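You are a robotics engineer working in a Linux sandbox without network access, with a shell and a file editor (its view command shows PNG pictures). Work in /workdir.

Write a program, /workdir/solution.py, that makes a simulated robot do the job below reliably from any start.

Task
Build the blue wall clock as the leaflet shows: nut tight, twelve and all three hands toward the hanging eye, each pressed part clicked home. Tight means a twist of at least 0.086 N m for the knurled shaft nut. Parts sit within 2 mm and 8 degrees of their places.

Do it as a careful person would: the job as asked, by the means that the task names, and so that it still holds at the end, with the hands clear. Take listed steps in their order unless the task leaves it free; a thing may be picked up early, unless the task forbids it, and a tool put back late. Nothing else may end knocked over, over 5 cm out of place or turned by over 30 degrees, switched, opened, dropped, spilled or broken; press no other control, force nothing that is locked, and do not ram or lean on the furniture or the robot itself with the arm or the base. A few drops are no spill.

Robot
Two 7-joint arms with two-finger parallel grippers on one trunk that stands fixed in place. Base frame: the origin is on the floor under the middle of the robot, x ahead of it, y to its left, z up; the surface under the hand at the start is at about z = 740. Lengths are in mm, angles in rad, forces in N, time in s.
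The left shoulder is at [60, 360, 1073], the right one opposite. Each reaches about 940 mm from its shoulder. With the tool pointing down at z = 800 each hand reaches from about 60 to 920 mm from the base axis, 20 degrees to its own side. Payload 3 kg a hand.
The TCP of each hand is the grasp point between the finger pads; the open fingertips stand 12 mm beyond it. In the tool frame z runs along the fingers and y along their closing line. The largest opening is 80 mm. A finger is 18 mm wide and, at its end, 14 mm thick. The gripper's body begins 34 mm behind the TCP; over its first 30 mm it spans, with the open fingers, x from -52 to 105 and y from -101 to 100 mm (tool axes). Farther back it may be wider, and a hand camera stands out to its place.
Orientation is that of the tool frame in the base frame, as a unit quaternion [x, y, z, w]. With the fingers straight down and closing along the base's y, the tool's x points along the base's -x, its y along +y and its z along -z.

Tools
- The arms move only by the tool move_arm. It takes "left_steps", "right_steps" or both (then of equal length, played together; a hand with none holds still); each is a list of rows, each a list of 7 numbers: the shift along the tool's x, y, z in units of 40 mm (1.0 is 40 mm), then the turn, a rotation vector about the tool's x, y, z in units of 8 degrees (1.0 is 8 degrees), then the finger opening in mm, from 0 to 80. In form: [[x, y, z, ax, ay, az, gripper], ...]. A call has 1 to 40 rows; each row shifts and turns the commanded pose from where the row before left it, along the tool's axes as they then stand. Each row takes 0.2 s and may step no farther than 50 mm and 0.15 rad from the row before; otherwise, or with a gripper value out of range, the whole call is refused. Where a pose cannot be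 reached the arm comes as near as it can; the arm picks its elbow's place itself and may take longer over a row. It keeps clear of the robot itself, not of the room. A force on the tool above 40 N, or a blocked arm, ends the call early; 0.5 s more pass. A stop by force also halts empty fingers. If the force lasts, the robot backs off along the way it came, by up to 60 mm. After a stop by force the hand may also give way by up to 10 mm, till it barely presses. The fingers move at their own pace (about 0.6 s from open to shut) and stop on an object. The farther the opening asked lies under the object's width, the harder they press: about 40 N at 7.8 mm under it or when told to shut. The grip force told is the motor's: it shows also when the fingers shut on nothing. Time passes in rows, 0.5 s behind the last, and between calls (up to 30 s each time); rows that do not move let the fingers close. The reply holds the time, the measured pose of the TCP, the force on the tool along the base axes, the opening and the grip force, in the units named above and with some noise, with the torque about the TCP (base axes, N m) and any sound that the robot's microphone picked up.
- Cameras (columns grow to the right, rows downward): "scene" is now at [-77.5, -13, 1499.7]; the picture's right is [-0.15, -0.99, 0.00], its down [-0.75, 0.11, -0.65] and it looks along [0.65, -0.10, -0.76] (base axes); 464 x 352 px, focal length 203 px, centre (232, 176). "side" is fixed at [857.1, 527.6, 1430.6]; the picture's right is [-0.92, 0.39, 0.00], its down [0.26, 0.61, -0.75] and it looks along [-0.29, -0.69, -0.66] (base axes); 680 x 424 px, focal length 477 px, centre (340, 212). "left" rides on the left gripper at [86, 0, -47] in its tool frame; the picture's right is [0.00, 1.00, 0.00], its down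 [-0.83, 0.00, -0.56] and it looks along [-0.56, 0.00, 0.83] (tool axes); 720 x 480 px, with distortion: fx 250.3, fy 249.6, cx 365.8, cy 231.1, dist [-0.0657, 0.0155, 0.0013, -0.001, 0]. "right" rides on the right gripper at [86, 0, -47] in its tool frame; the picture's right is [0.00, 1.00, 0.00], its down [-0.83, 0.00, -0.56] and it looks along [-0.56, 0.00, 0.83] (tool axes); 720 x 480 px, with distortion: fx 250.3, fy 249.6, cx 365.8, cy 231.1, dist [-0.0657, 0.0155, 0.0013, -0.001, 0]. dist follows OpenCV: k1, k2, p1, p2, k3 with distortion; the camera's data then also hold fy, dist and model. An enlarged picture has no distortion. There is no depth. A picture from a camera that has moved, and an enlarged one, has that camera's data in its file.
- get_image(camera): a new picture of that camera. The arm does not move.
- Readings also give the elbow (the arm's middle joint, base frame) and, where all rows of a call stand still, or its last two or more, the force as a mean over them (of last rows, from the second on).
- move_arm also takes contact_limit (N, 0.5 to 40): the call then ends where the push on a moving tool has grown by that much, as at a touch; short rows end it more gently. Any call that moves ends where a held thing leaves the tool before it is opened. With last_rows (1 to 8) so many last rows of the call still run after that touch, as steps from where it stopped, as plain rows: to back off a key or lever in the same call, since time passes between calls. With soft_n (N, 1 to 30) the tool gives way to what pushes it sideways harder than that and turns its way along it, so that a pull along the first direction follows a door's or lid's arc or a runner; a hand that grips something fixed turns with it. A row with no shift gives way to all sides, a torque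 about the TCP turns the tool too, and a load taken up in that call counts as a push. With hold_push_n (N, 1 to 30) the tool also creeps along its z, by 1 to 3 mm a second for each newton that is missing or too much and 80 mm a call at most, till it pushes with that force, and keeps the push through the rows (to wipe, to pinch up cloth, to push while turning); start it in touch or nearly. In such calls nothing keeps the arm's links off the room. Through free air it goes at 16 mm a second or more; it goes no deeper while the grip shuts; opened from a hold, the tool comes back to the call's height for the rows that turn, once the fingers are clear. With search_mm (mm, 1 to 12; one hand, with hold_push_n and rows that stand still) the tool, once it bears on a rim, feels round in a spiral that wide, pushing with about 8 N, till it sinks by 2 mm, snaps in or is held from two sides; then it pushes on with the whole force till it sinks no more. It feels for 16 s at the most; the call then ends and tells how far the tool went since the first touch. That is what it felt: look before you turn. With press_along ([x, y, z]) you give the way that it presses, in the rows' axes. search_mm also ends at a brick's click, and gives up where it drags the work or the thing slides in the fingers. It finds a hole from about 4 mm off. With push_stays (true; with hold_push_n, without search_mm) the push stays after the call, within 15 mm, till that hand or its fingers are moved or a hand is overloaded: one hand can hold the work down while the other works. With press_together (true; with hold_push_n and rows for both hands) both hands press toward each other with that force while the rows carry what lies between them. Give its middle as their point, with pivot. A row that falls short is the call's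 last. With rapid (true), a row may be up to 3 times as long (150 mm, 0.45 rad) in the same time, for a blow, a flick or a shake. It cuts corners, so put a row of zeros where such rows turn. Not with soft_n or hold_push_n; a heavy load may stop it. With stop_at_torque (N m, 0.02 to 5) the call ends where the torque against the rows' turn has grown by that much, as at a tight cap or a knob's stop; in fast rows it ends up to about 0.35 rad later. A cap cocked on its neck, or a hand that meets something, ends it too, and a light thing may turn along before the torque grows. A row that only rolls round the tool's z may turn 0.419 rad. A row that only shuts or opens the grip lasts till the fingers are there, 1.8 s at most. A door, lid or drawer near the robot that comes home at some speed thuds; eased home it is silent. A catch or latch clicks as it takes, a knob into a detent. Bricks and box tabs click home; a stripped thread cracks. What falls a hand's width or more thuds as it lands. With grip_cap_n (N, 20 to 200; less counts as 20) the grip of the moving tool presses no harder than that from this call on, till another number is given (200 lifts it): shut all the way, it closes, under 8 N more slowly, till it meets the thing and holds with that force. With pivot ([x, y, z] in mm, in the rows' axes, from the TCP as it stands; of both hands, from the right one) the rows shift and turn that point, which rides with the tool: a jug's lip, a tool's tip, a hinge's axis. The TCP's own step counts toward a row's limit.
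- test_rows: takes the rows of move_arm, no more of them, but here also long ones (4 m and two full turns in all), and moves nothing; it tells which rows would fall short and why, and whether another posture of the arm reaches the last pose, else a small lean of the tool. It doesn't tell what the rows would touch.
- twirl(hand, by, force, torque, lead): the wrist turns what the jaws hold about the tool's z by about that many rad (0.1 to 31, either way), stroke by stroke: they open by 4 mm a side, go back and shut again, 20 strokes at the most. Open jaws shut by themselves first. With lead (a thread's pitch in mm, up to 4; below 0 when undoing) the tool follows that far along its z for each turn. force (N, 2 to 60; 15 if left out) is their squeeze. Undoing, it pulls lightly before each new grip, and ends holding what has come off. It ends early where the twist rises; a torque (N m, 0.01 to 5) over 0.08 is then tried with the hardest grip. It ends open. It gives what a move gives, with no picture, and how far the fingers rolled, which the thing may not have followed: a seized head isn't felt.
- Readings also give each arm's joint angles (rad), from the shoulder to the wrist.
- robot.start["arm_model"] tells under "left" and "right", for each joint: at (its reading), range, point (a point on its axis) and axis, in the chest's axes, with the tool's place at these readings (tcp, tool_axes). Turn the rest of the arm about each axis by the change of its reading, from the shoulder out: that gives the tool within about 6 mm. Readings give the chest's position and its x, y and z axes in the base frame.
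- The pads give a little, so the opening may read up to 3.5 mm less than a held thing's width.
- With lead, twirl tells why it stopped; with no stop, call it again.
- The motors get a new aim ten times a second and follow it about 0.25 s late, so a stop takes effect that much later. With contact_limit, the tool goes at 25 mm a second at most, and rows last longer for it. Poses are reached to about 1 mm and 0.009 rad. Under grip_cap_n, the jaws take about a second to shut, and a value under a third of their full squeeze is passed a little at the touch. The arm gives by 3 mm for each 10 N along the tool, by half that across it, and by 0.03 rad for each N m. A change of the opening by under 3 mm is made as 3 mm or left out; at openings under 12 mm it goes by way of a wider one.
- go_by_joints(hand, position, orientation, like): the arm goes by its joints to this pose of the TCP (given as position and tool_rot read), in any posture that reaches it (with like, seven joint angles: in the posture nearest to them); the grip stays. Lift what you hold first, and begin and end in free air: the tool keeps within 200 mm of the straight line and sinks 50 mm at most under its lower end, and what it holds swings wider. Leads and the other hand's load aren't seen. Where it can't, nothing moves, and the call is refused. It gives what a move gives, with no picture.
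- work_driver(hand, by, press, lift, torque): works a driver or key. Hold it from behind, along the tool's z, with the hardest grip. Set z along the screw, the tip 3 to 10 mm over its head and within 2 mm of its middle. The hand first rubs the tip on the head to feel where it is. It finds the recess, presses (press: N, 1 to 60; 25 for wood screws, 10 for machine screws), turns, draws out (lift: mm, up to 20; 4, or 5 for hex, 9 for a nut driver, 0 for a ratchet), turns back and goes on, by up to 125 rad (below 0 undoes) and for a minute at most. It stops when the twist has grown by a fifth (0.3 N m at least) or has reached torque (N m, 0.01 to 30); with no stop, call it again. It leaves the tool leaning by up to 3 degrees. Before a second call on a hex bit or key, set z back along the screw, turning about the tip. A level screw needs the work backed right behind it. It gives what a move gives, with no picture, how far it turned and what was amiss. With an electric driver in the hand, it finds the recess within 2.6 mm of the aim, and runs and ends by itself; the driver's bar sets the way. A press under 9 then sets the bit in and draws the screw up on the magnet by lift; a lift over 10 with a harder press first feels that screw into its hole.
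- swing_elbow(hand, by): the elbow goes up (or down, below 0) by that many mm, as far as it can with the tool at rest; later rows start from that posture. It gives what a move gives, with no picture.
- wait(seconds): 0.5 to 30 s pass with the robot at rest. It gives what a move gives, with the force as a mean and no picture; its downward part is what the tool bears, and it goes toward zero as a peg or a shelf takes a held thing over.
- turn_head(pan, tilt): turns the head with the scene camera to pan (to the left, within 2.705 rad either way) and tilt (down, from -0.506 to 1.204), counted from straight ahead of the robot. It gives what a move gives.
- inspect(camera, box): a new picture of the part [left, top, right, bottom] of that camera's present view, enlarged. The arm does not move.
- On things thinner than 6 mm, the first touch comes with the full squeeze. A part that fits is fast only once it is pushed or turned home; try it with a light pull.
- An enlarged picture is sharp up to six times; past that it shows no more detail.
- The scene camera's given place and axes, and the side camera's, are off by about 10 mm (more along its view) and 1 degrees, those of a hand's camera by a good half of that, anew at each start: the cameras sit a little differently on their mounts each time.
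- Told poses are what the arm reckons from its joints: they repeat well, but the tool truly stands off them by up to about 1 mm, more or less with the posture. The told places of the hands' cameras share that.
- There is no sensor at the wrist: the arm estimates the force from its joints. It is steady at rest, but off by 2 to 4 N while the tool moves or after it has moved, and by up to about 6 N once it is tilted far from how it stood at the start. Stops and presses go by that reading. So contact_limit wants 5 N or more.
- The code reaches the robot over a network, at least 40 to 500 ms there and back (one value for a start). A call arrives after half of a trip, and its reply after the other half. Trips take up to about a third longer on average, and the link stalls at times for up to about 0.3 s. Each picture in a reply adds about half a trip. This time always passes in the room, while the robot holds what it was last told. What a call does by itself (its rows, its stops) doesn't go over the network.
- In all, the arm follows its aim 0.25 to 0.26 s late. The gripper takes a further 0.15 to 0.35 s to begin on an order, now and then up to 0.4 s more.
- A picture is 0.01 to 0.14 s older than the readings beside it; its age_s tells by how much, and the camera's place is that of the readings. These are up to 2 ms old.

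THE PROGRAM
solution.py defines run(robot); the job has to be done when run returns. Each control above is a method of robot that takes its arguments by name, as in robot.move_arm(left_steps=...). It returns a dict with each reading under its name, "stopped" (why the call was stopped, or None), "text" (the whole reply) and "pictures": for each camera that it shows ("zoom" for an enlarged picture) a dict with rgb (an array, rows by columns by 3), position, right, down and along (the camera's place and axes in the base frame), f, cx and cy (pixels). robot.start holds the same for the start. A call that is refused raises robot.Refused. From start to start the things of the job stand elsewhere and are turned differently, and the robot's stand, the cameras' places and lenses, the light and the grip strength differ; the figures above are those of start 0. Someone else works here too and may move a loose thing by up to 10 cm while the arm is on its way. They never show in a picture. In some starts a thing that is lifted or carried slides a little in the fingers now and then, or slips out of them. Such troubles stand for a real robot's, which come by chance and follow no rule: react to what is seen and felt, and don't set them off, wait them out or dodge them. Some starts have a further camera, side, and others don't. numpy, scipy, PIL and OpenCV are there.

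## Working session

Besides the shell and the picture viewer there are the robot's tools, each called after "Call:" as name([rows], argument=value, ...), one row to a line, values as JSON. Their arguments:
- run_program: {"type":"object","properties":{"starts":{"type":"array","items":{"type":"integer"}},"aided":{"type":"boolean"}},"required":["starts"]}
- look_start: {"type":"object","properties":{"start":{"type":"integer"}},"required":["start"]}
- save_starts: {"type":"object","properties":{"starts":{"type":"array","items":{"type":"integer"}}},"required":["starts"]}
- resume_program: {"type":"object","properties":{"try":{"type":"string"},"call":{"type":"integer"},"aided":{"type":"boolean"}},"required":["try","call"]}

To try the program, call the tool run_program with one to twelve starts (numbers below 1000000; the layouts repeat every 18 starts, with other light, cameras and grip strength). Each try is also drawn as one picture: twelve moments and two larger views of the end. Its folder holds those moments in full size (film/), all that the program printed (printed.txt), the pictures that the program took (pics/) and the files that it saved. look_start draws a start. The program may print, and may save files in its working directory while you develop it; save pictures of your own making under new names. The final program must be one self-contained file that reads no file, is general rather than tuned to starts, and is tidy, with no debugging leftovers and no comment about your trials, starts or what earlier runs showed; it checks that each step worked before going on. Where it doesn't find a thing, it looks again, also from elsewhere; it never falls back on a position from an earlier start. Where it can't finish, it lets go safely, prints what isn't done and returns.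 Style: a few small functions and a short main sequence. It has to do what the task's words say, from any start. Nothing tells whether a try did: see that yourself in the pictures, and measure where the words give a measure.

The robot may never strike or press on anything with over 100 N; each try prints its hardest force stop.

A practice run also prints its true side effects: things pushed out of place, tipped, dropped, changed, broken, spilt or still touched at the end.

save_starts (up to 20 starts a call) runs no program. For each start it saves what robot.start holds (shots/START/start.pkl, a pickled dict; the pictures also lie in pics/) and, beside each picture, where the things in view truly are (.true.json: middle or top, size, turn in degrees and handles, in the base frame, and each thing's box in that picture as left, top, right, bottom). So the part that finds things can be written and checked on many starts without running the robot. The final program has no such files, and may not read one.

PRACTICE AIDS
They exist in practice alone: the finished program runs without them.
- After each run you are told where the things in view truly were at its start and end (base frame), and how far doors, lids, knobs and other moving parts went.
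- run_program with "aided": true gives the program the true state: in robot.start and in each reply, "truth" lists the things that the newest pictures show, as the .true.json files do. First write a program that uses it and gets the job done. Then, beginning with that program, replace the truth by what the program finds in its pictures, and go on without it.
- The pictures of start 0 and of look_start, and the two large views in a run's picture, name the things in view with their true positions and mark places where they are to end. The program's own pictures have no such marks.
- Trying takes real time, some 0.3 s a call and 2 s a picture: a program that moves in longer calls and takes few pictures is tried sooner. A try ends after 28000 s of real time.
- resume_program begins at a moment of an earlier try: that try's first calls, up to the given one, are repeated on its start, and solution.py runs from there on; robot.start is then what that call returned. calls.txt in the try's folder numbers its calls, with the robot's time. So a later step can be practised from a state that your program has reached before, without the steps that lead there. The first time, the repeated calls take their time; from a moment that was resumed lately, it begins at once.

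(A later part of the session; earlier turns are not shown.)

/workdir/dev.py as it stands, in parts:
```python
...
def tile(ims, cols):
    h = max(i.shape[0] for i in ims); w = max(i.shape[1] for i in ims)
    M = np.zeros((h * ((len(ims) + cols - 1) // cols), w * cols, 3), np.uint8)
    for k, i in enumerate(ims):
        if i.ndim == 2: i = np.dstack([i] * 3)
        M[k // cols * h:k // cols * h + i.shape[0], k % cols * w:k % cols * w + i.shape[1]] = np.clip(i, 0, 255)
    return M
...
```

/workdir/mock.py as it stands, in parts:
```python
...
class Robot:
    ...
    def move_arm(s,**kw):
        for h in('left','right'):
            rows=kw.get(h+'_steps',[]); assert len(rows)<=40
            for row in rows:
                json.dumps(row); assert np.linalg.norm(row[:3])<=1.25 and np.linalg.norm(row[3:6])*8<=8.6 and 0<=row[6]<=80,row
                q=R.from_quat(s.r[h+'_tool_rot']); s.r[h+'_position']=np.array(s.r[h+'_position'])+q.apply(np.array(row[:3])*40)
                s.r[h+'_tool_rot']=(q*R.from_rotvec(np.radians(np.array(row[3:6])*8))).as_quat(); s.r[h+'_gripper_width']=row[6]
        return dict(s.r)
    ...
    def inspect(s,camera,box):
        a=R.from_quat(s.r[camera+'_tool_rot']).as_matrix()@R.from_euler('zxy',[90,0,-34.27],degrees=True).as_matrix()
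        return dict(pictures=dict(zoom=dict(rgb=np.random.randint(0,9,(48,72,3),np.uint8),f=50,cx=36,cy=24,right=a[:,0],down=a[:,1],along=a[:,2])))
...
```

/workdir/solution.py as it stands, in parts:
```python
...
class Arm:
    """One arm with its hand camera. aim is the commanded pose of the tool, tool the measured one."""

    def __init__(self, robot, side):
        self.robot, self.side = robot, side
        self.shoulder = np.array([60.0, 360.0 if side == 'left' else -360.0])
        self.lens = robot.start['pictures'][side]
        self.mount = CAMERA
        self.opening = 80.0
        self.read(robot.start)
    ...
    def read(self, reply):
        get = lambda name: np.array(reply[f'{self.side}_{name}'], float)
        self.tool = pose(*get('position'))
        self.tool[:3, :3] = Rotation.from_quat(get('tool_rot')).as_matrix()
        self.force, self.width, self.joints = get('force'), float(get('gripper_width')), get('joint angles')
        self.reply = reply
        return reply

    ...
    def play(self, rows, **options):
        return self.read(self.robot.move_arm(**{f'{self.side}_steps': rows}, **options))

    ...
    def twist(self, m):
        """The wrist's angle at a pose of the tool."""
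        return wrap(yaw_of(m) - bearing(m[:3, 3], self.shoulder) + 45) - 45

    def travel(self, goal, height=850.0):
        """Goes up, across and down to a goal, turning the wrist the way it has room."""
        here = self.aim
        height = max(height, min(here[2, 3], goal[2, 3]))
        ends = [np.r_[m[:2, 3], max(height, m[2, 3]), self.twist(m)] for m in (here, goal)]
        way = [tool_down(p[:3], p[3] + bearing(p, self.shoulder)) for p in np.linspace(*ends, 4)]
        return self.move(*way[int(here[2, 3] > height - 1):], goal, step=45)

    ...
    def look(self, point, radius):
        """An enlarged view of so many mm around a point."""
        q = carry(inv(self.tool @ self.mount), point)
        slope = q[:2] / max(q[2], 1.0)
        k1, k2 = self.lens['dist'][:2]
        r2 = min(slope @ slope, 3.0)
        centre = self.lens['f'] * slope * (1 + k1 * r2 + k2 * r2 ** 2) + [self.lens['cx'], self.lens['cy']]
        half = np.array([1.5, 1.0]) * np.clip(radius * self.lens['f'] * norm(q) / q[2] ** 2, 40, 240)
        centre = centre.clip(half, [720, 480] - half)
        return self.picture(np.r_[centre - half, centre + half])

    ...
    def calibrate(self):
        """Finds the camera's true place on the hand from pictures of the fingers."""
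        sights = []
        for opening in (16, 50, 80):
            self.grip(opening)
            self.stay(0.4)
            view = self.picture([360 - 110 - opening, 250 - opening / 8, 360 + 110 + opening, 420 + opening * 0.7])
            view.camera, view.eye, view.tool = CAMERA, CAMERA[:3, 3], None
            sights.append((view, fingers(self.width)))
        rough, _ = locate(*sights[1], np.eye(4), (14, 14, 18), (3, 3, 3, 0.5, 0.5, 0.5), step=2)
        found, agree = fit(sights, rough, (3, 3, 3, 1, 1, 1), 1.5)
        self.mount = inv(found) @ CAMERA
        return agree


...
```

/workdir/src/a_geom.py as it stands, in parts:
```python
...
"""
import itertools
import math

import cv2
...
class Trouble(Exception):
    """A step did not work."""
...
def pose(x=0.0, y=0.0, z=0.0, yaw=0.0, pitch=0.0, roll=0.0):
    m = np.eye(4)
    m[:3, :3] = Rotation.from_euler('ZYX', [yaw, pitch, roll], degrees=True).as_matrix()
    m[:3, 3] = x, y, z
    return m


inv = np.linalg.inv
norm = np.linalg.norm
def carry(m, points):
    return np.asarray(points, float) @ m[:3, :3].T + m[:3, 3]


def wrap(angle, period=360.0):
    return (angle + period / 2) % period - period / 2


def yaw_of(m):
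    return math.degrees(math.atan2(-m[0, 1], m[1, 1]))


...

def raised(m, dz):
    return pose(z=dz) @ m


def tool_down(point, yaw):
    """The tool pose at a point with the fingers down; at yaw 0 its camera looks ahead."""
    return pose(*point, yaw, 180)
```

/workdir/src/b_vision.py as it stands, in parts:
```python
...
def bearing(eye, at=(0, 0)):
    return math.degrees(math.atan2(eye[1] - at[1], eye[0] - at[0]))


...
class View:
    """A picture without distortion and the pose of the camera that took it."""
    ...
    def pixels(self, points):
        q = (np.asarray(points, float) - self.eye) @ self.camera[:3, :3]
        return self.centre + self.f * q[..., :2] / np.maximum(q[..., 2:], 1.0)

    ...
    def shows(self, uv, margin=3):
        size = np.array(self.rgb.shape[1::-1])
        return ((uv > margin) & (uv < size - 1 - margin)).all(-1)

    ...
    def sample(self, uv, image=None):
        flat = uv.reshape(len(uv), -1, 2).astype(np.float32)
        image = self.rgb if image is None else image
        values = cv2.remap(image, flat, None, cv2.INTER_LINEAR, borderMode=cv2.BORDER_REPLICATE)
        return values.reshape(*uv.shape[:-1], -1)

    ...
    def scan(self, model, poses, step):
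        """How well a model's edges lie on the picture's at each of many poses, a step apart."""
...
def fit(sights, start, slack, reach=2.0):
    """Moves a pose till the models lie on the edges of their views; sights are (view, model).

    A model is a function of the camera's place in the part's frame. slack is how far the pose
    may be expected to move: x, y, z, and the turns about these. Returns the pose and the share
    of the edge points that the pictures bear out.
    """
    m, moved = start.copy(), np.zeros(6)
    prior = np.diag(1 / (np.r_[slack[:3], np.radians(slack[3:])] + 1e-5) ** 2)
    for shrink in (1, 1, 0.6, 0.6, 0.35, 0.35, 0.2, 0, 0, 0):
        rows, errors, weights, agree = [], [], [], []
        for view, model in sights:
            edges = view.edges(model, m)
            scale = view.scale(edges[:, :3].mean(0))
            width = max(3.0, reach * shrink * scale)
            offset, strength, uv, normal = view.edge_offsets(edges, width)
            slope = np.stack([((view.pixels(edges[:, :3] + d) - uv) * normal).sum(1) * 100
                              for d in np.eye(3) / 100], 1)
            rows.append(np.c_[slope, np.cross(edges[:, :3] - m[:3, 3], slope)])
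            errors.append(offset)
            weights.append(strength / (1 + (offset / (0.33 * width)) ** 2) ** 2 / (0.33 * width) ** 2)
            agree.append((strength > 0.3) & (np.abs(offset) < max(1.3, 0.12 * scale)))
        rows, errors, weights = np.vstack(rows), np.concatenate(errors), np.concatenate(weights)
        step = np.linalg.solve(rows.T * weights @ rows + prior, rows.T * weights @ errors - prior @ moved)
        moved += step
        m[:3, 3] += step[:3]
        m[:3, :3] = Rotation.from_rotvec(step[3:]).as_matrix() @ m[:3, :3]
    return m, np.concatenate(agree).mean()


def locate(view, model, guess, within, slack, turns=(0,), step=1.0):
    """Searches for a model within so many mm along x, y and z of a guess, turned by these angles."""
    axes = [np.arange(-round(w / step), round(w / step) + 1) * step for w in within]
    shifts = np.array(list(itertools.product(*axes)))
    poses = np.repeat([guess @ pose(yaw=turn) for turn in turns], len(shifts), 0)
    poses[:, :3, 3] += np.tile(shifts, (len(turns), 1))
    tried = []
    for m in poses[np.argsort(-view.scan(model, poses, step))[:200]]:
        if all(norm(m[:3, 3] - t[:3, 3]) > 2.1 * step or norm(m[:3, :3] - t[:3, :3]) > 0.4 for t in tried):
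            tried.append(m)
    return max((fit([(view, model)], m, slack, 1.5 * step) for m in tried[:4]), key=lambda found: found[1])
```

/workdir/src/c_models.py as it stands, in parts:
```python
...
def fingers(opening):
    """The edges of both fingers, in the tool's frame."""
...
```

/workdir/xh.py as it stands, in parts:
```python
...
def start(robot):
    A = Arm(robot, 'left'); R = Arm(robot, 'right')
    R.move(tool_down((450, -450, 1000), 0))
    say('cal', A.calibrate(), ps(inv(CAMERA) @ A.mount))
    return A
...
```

```bash
cd /workdir && mkdir -p old && cp -r src old/src_v1 && python3 - <<'E'
s=open('src/a_geom.py').read()
s=s.replace("import itertools\nimport math\n","import collections\nimport dataclasses\nimport itertools\nimport math\nimport re\n")
s=s.replace('''def raised(m, dz):''','''def unrolled(m):
    return pose(*m[:3, 3], math.degrees(math.atan2(m[1, 0], m[0, 0])), -math.degrees(math.asin(m[2, 0])))


def raised(m, dz):''')
s=s.rstrip('\n')+'\n'
open('src/a_geom.py','w').write(s)
s=open('src/b_vision.py').read()
a=s.index('def locate(')
s=s[:a]+'''def locate(sights, guess, within, slack, turns=(np.eye(4),), step=1.0):
    """Searches so many mm along x, y and z around a guess, with these turns, and fits the best."""
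    axes = [np.arange(-round(w / step), round(w / step) + 1) * step for w in within]
    shifts = np.array(list(itertools.product(*axes)))
    poses = np.repeat([guess @ turn for turn in turns], len(shifts), 0)
    poses[:, :3, 3] += np.tile(shifts, (len(turns), 1))
    tried = []
    for m in poses[np.argsort(-sum(view.scan(model, poses, step) for view, model in sights))[:200]]:
        if all(norm(m[:3, 3] - t[:3, 3]) > 2.1 * step or norm(m[:3, :3] - t[:3, :3]) > 0.3 for t in tried):
            tried.append(m)
    return max((fit(sights, m, slack, 1.5 * step) for m in tried[:4]), key=lambda found: found[1])
'''
open('src/b_vision.py','w').write('\n'+s.lstrip('\n').join(['\n',''])) 
E
cat > src/b_where.py <<'E'


# ---------------------------------------------------------------- colour patches and their search
# A tint is log(red / green), log(blue / green) and the log of the brightness over the mat's.

BROWN = [(0.4, -0.28, -0.4)]
BLUE = [(-0.24, 0.61, -0.07)]
BLACK = [(0.05, -0.06, -0.65)]
LEAF = [(-0.5, -0.4, 0.1)]
SCARLET = [(0.85, -0.2, 0.15), (0.6, -0.15, 0.4)]
WHITE = [(0.05, -0.09, 0.95)]
BRASS = [(0.24, -0.8, 0.6), (0.05, -0.65, 0.9)]

Patch = collections.namedtuple('Patch', 'tints radius hole start end', defaults=(0, (0, 0), None))


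def patch_weights(patch, points):
    """A patch is what lies within its radius of a point or line; it counts against its surroundings."""
    way = np.subtract(patch.end or patch.start, patch.start)
    share = ((points - patch.start) @ way / max(way @ way, 1e-9)).clip(0, 1)
    distance = norm(points - patch.start - share[..., None] * way, axis=-1)
    inside = (distance >= patch.hole) & (distance <= patch.radius)
    around = (distance > patch.radius + 2) & (distance < patch.radius * 1.2 + 7) | (distance < patch.hole - 2)
    return inside / inside.sum() - around / around.sum()


def likely_poses(view, part, centre, radius):
    """Where a part's patches match the picture within a radius of a centre: (score, pose)."""
    pitch = 1.0 if radius < 200 else 1.5
    grid = lambda half: np.dstack(np.meshgrid(*[np.arange(-(half // pitch), half // pitch + 1) * pitch] * 2))
    floor, window = grid(radius) + centre[:2], grid(part.size + 15)
    uv = view.pixels(np.dstack([floor, np.full(floor.shape[:2], TABLE + part.top)]))
    logs, shown = np.log(view.sample(uv) + 6), view.shows(uv)
    grey = shown & (np.ptp(logs, axis=-1) < 0.2) & (floor[..., 0] > centre[0])
    usual = np.percentile(logs[grey], 40) if grey.any() else logs.mean()
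    tints = np.dstack([logs[..., 0] - logs[..., 1], logs[..., 2] - logs[..., 1], logs.mean(-1) - usual])
    alike = lambda tint: np.exp(-(((tints - tint) / (0.2, 0.25, 0.45)) ** 2).sum(-1)) * shown
    turns = np.arange(0, 360, 10 if len(part.patches) > 1 else 360)
    scores = 1.0
    for patch in part.patches:
        likeness = np.max([alike(tint) for tint in patch.tints], 0).astype(np.float32)
        kernels = [patch_weights(patch, window @ pose(yaw=turn)[:2, :2]) for turn in turns]
        matches = np.array([cv2.filter2D(likeness, -1, kernel) for kernel in kernels])
        scores = scores * (matches.clip(0) + 0.03) ** (1 / len(part.patches))
    best = scores.max(0)
    peaks = np.argwhere((best == ndimage.maximum_filter(best, 21)) & (best > 0.13))
    return [(best[i, j], pose(*floor[i, j], TABLE + part.rest, turns[scores[:, i, j].argmax()])) for i, j in peaks]
E
cat > src/c_parts.py <<'E'


# ---------------------------------------------------------------- the kit

TABLE = 740.0
FACE = 25.7

Grip = collections.namedtuple('Grip', 'pose opening width')


def grips(places, opening, width):
    """Grips at places (x, y, z, yaw of the tool), each with the hand either way round."""
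    return [Grip(tool_down(place[:3], place[3] + turn), opening, width) for place in places for turn in (0, 180)]


def on_wall(radius, z, angles):
    return [(*carry(pose(yaw=angle), (radius, 0, z)), angle + 90) for angle in angles]


@dataclasses.dataclass(eq=False)
class Part:
    name: str
    edges: object
    patches: list
    size: float             # it lies within this radius of its origin
    rest: float             # height of its origin over the table where it lies ready
    top: float              # the same for its patches
    grips: list
    seat: np.ndarray        # its pose in the finished clock's case
    hover: float = 0.0      # so far over its seat it is clear of everything
    rim: float = 0.0        # no higher over its seat it has entered
    push: tuple = ()        # where on it the fingertips press it home, and their opening
    period: int = 360       # turned by so much it is the same; 0 if it is round
    margin: float = 58.0    # the room that it, or what it lies on, takes on the table
    squeeze: float = 200.0
    tight: bool = False     # its way in has to be felt for
    clicks: bool = True
    rolls: bool = False     # it may lie aslant
    pose: np.ndarray = None


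def kit():
    """The parts in the leaflet's order."""
    hub = lambda width: grips([(0, 0, 12.3, 90)], 24, width)
    ring = dict(rest=19, period=0, clicks=False)
    washer = dict(ring, top=20, rim=4.5, push=((0, 0, 1), 11), squeeze=20)
    hand = dict(rest=19.8, top=20, rim=2.4, tight=True)
    return [
        Part('case', case_edges, [Patch(BROWN, 64)], 97, 0, 14, grips(on_wall(65, 25, (0, -90, 180)), 18, 4.4),
             np.eye(4)),
        Part('movement', movement_edges,
             [Patch(BLACK, 27), Patch(WHITE, 4, 0, (0, 21), (0, 33)), Patch(WHITE, 3, 0, (21, -4)),
              Patch(WHITE, 2.5, 0, (-21.5, -3))], 42, 0, 17, grips([(0, 0, 30, 0), (0, 0, 30, 90)], 24, 6.7),
             pose(z=4.3), hover=11, rim=3.5, push=((0, 0, 17.5), 13), margin=45),
        Part('battery', battery_edges, [Patch(LEAF, 6, 0, (-19, 0), (5, 0)), Patch(BRASS, 6, 0, (17.5, 0))], 27, 9, 12,
             grips([(15.5, 0, 9, 0), (-15.5, 0, 9, 0)], 24, 12.9) + grips([(0, 3, 11, 90), (0, -3, 11, 90)], 62, 49),
             pose(0, -18.2, 12.6), hover=20, rim=14.5, push=((0, -2.3, 7), 0), margin=30, rolls=True),
        Part('rubber washer', rubber_edges, [Patch(SCARLET, 10.5, 4.5)], 12, grips=grips([(0, 0, 10, 0)], 30, 20.7),
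             seat=pose(z=21.8), hover=22, **washer),
        Part('dial', dial_edges, [Patch(BLUE, 62)], 66, 14, 22,
             grips(on_wall(62.9, 21.25, [a for a in range(0, 360, 30) if a % 90]), 14, 1.2), pose(z=FACE),
             hover=19, rim=2.5, push=((0, 0, 0), 14), margin=66, clicks=False),
        Part('brass washer', brass_edges, [Patch(BRASS + WHITE, 9.5, 4.5)], 11, grips=grips([(0, 0, 10, 0)], 30, 18.6),
             seat=pose(z=FACE + 0.2), hover=18, **washer),
        Part('nut', nut_edges, [Patch(WHITE, 8.5, 4.3)], 11, top=24, grips=grips([(0, 0, 13.5, 0)], 28, 16.3),
             seat=pose(z=FACE + 0.8), hover=17.5, rim=5.2, tight=True, **ring),
        *(Part(f'stud at {hour}', stud_edges, [Patch(BRASS + WHITE, 5)], 9, 27, 27, grips([(0, -4.5, 8.2, 90)], 22, 8.9),
               pose(yaw=-30 * hour) @ pose(0, 51.05, FACE + 5.7), hover=8, rim=3, push=((0, -4.5, 0), 0), period=0,
               tight=True) for hour in (12, 3, 6, 9)),
        Part('short hand', short_edges, [Patch(WHITE, 3.5, 0, (0, 7), (0, 28)), Patch(WHITE, 6, 2.5)], 36,
             grips=hub(10.4), seat=pose(z=FACE + 7.8), hover=11.5, push=((0, 0, 2.5), 7.5), **hand),
        Part('long hand', long_edges, [Patch(WHITE, 2.6, 0, (0, 7), (0, 46)), Patch(WHITE, 5.3, 2)], 53,
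             grips=hub(8.9), seat=pose(z=FACE + 11.1), hover=8.5, push=((0, 0, 2.5), 5.5), **hand),
        Part('sweep hand', sweep_edges, [Patch(SCARLET, 1.3, 0, (0, 6), (0, 48)), Patch(SCARLET, 4.3)], 57,
             grips=hub(7.4), seat=pose(z=FACE + 15.3), hover=5, push=((0, 0, 3.3), 0), **hand),
        Part('bezel', bezel_edges, [Patch(BRASS, 67, 60)], 84, 0.5, 12, grips([(78.5, 0, 15, 0)], 20, 7.4),
             pose(z=FACE + 9.2), hover=15, rim=5, push=((0, 0, 13), 60), period=180, margin=84)]
E
cat > src/d_arm.py <<'E'


# ---------------------------------------------------------------- the arms

CAMERA = pose(86.2, 0, -47.4, pitch=-34.27) @ pose(yaw=90)
REACH = 790.0
TIP = 12.0


class Arm:
    """One arm with its hand camera."""

    def __init__(self, robot, side):
        self.robot, self.side = robot, side
        self.shoulder = np.array([60.0, 360.0 if side == 'left' else -360.0])
        self.lens = robot.start['pictures'][side]
        self.mount = CAMERA
        self.opening = 80.0
        self.clicked = False
        self.read(robot.start)

    def hear(self, reply):
        for sound in re.findall('snap|click|pop', ' '.join(re.findall('heard.*', reply['text']))):
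            self.clicked = sound != 'pop'
        return reply

    def read(self, reply):
        get = lambda name: np.array(reply[f'{self.side}_{name}'], float)
        self.tool = pose(*get('position'))
        self.tool[:3, :3] = Rotation.from_quat(get('tool_rot')).as_matrix()
        self.force, self.width = get('force'), float(get('gripper_width'))
        return self.hear(reply)

    def play(self, rows, **options):
        """Tells whether the rows ran to their end."""
        rows = [[*map(float, row), self.opening] for row in rows]
        return not self.read(self.robot.move_arm(**{f'{self.side}_steps': rows}, **options))['stopped']

    def move(self, *goals, step=40.0, **options):
        """Moves through the goals in rows of at most a step; tells whether it went all the way."""
        rows = []
        for here, goal in zip((self.tool, *goals), goals):
            shift = goal[:3, 3] - here[:3, 3]
            turn = Rotation.from_matrix(here[:3, :3].T @ goal[:3, :3]).as_rotvec()
            n = max(1, math.ceil(norm(shift) / step), math.ceil(norm(turn) / 0.14))
            for k in range(n):
                axes = here[:3, :3] @ Rotation.from_rotvec(turn * k / n).as_matrix()
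                rows.append(np.r_[shift @ axes / n / 40, np.degrees(turn) / n / 8])
        return all(self.play(rows[first:first + 40], **options) for first in range(0, len(rows), 40))

    def stay(self, seconds, **options):
        self.play(np.zeros((round(seconds / 0.2), 6)), **options)

    def lift(self, height, step=25.0):
        self.move(raised(self.tool, height), step=step)

    def lower(self, depth, step=1.5, limit=6):
        """Goes down till it touches something."""
        return not self.move(raised(self.tool, -depth), step=step, contact_limit=limit)

    def span(self, m):
        return norm(m[:2, 3] - self.shoulder)

    def twist(self, m):
        """The wrist's angle at a pose of the tool."""
        return wrap(yaw_of(m) - bearing(m[:3, 3], self.shoulder) + 45) - 45

    def effort(self, m):
        """How awkward a pose of the tool is."""
        twist, span = self.twist(m), self.span(m)
        beyond = span > REACH or span < 235 or not -205 < twist < 115
        return 0.02 * span + max(0, span - 740) + 0.1 * abs(twist) + 1000 * beyond

    def near(self, m, reach=REACH - 15):
        """The pose nearest to this one that is well within reach."""
        return pose(*(m[:2, 3] - self.shoulder) * (np.clip(self.span(m), 250, reach) / self.span(m) - 1)) @ m

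    def travel(self, goal, height=TABLE + 100):
        """Goes up, across and down to a goal, turning the wrist the way it has room."""
        height = max(height, min(self.tool[2, 3], goal[2, 3]))
        ends = [np.r_[m[:2, 3], max(height, m[2, 3]), self.twist(m)] for m in (self.tool, goal)]
        way = [tool_down(p[:3], p[3] + bearing(p, self.shoulder)) for p in np.linspace(*ends, 4)]
        if norm(ends[0] - ends[1]) < 60:
            way = [way[0], way[-1]]
        if not self.move(*way[int(self.tool[2, 3] > height - 1):], goal, step=45) or norm((self.tool - goal)[:3, 3]) > 15:
            raise Trouble(f'the {self.side} arm did not get through')

    def park(self):
        self.travel(tool_down((420, math.copysign(520, self.shoulder[1]), TABLE + 340), 0), TABLE + 220)

    def settle(self, goal, point=(0, 0, 0)):
        """Corrects till a point of the tool is where it would be at the goal."""
        for _ in range(3):
            miss = carry(goal, point) - carry(self.tool, point)
            if np.abs(miss).max() < 0.5:
                break
            self.move(pose(*miss * (np.abs(miss) > 0.4)) @ self.tool)

    def grip(self, opening, **options):
        self.opening = min(80.0, float(opening))
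        self.stay(0.6 if opening else 1.0, **options)

    def press(self):
        """Presses down ever harder, giving way sideways, till something clicks or the arm stops."""
        inward = (self.shoulder - self.tool[:2, 3]) / self.span(self.tool)
        for _ in range(9):
            depth = 2.3 if self.force[2] < 31 else 7.0
            give = 0.15 * self.force[:2] + 0.12 * depth * inward
            if self.clicked or not self.move(pose(*give, -depth) @ self.tool, step=2.5):
                break

    def ease(self):
        """Takes the load off the tool."""
        self.stay(0.2)
        for _ in range(3):
            if self.force[2] > 4:
                self.move(pose(*0.15 * self.force[:2], 0.3 * self.force[2]) @ self.tool, step=4)

    def release(self, gap=6.0):
        self.ease()
        self.grip(self.width + gap)
        self.lift(35)

    def look(self, point, radius):
        """An enlarged view of so many mm around a point."""
        q = carry(inv(self.tool @ self.mount), point)
        slope = q[:2] / max(q[2], 1.0)
        k1, k2 = self.lens['dist'][:2]
        r2 = min(slope @ slope, 3.0)
        centre = self.lens['f'] * slope * (1 + k1 * r2 + k2 * r2 ** 2) + [self.lens['cx'], self.lens['cy']]
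        half = np.array([1.5, 1.0]) * np.clip(radius * self.lens['f'] * norm(q) / q[2] ** 2, 30, 240)
        centre = centre.clip(half, [720, 480] - half)
        return self.picture(np.r_[centre - half, centre + half])

    def picture(self, box=(0, 0, 720, 480)):
        zoom = self.hear(self.robot.inspect(camera=self.side, box=[round(v) for v in box]))['pictures']['zoom']
        axes = Rotation.from_matrix(np.c_[zoom['right'], zoom['down'], zoom['along']]).as_matrix()
        tool = self.tool.copy()
        tool[:3, :3] = axes @ CAMERA[:3, :3].T
        self.tool = tool
        return View(zoom, tool @ self.mount, tool, self.width)

    def calibrate(self):
        """Finds the camera's true place on the hand from pictures of the fingers."""
        sights = []
        for opening in (16, 50, 80):
            self.grip(opening)
            self.stay(0.2)
            view = self.picture([360 - 110 - opening, 250 - opening / 8, 360 + 110 + opening, 420 + opening * 0.7])
            view.camera, view.eye, view.tool = CAMERA, CAMERA[:3, 3], None
            sights.append((view, fingers(self.width)))
        rough, _ = locate(sights[1:2], np.eye(4), (14, 14, 18), (3, 3, 3, 0.5, 0.5, 0.5), step=2)
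        found, agree = fit(sights, rough, (3, 3, 3, 1, 1, 1), 1.5)
        self.mount = inv(found) @ CAMERA
        return agree
E
head -5 src/b_vision.py; tail -3 src/c_models.py | cat -A | cut -c1-80
```

```text
# ---------------------------------------------------------------- edge models and their fit
# A model is an array with a row for each point of an edge: place, tangent, and the colour that
# the left of the tangent has more of than the right (ANY: unknown).
    lugs = np.vstack([block(a, b, -3.5, 3.5, 1.5, 13.8, eye, GOLD, 2) for a, b i
    return np.vstack([circle(67.6, 12.5, GOLD, 48), circle(59.46, 13, tuple(-np.
                      lugs[np.abs(lugs[:, 0]) > 69]])$
```

```bash
cd /workdir && ls -la . src && cat mx.sh mk.sh lg.sh
```

```text
.:
total 260
drwxr-xr-x  9 agent agent  4096 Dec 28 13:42 .
drwxr-xr-x 22 root  root   4096 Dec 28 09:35 ..
drwxr-xr-x  2 agent agent  4096 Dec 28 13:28 __pycache__
-rw-r--r--  1 agent agent  2729 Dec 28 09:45 base.py
-rw-r--r--  1 agent agent  1081 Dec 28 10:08 dev.py
-rw-r--r--  1 agent agent   954 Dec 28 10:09 dialcal.pkl
-rw-r--r--  1 agent agent  1878 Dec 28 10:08 dialmarks.pkl
-rw-r--r--  1 agent agent  1878 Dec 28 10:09 dialmarks2.pkl
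-rw-r--r--  1 agent agent  2369 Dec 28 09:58 e1.py
-rw-r--r--  1 agent agent   838 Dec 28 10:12 fing.pkl
-rw-r--r--  1 agent agent   595 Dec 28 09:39 lay.py
-rwxr-xr-x  1 agent agent   449 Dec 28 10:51 lg.sh
-rw-r--r--  1 agent agent  4707 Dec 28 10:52 lib.py
-rwxr-xr-x  1 agent agent    44 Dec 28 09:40 mk.sh
-rw-r--r--  1 agent agent  1623 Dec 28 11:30 mock.py
-rw-r--r--  1 agent agent   599 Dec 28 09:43 mont.py
-rw-r--r--  1 agent agent  2789 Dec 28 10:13 mounts.pkl
-rwxr-xr-x  1 agent agent   113 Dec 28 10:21 mx.sh
drwxr-xr-x  3 agent agent  4096 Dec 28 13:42 old
-rw-r--r--  1 agent agent   308 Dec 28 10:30 ov.py
drwxr-xr-x  2 agent agent  4096 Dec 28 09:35 pics
-rw-r--r--  1 agent agent  2184 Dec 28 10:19 reach.py
drwxr-xr-x 28 agent agent  4096 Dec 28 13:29 runs
drwxr-xr-x 20 agent agent  4096 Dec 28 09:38 shots
-rw-r--r--  1 agent agent 24910 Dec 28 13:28 solution.py
drwxr-xr-x  2 agent agent  4096 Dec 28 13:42 src
drwxr-xr-x  3 agent agent  4096 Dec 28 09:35 start0
-rw-r--r--  1 agent agent   542 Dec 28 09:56 t1.py
-rw-r--r--  1 agent agent  3005 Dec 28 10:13 t10.py
-rw-r--r--  1 agent agent  1546 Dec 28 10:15 t11.py
-rw-r--r--  1 agent agent  1389 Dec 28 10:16 t12.py
-rw-r--r--  1 agent agent  1588 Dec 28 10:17 t13.py
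-rw-r--r--  1 agent agent  4519 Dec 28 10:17 t14.py
-rw-r--r--  1 agent agent   943 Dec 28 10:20 t15.py
-rw-r--r--  1 agent agent   922 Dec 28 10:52 t16.py
-rw-r--r--  1 agent agent  1114 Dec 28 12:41 t17.py
-rw-r--r--  1 agent agent   507 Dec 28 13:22 t18.py
-rw-r--r--  1 agent agent  1702 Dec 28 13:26 t19.py
-rw-r--r--  1 agent agent   561 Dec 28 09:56 t2.py
-rw-r--r--  1 agent agent  1843 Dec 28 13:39 t20.py
-rw-r--r--  1 agent agent   726 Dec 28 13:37 t21.py
-rw-r--r--  1 agent agent  1568 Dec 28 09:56 t3.py
-rw-r--r--  1 agent agent  1552 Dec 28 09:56 t4.py
-rw-r--r--  1 agent agent   659 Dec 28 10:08 t5.py
-rw-r--r--  1 agent agent  3259 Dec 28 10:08 t6.py
-rw-r--r--  1 agent agent  2526 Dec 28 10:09 t7.py
-rw-r--r--  1 agent agent  1651 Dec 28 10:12 t8.py
-rw-r--r--  1 agent agent   825 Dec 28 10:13 t9.py
-rw-r--r--  1 agent agent  3838 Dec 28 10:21 x1.py
-rw-r--r--  1 agent agent  3400 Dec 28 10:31 x2.py
-rw-r--r--  1 agent agent  1220 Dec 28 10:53 x3.py
-rw-r--r--  1 agent agent  1583 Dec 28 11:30 x4.py
-rw-r--r--  1 agent agent  3144 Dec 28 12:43 x5.py
-rw-r--r--  1 agent agent  1086 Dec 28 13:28 x6.py
-rw-r--r--  1 agent agent  5028 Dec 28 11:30 xh.py

src:
total 56
drwxr-xr-x 2 agent agent 4096 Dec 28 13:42 .
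drwxr-xr-x 9 agent agent 4096 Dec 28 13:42 ..
-rw-r--r-- 1 agent agent 1635 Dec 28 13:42 a_geom.py
-rw-r--r-- 1 agent agent 9385 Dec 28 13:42 b_vision.py
-rw-r--r-- 1 agent agent 2676 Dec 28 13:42 b_where.py
-rw-r--r-- 1 agent agent 6056 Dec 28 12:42 c_models.py
-rw-r--r-- 1 agent agent 4540 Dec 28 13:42 c_parts.py
-rw-r--r-- 1 agent agent 7000 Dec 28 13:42 d_arm.py
-rw-r--r-- 1 agent agent 1815 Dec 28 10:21 z_debug.py
#!/bin/bash
cd /workdir; cat src/[a-f]_*.py src/z_debug.py "$@" > solution.py; python3 -m py_compile solution.py
#!/bin/bash
cat "$@" > /workdir/solution.py
#!/bin/bash
# compact log: hides plain moves
sed -E 's/stops so far: [0-9]+, the hardest at [0-9]+ N//; s/ q7 [-0-9.]+//; s/\(the readings are from after the stop\)//; s/; the commanded pose is now the measured one//; s/ +/ /g' runs/$1/log.txt | awk '/^ t[0-9]/{ if ($0 ~ /heard|stopp|reach|\] [a-z]+ [a-z]/ ) {print; last=""} else last=$0; next} /offset|^tip/{ if(last!="") {split(last,a,"w"); $0=$0" w"a[2]}; last=""} {print}' | cut -c1-${2:-220}
```

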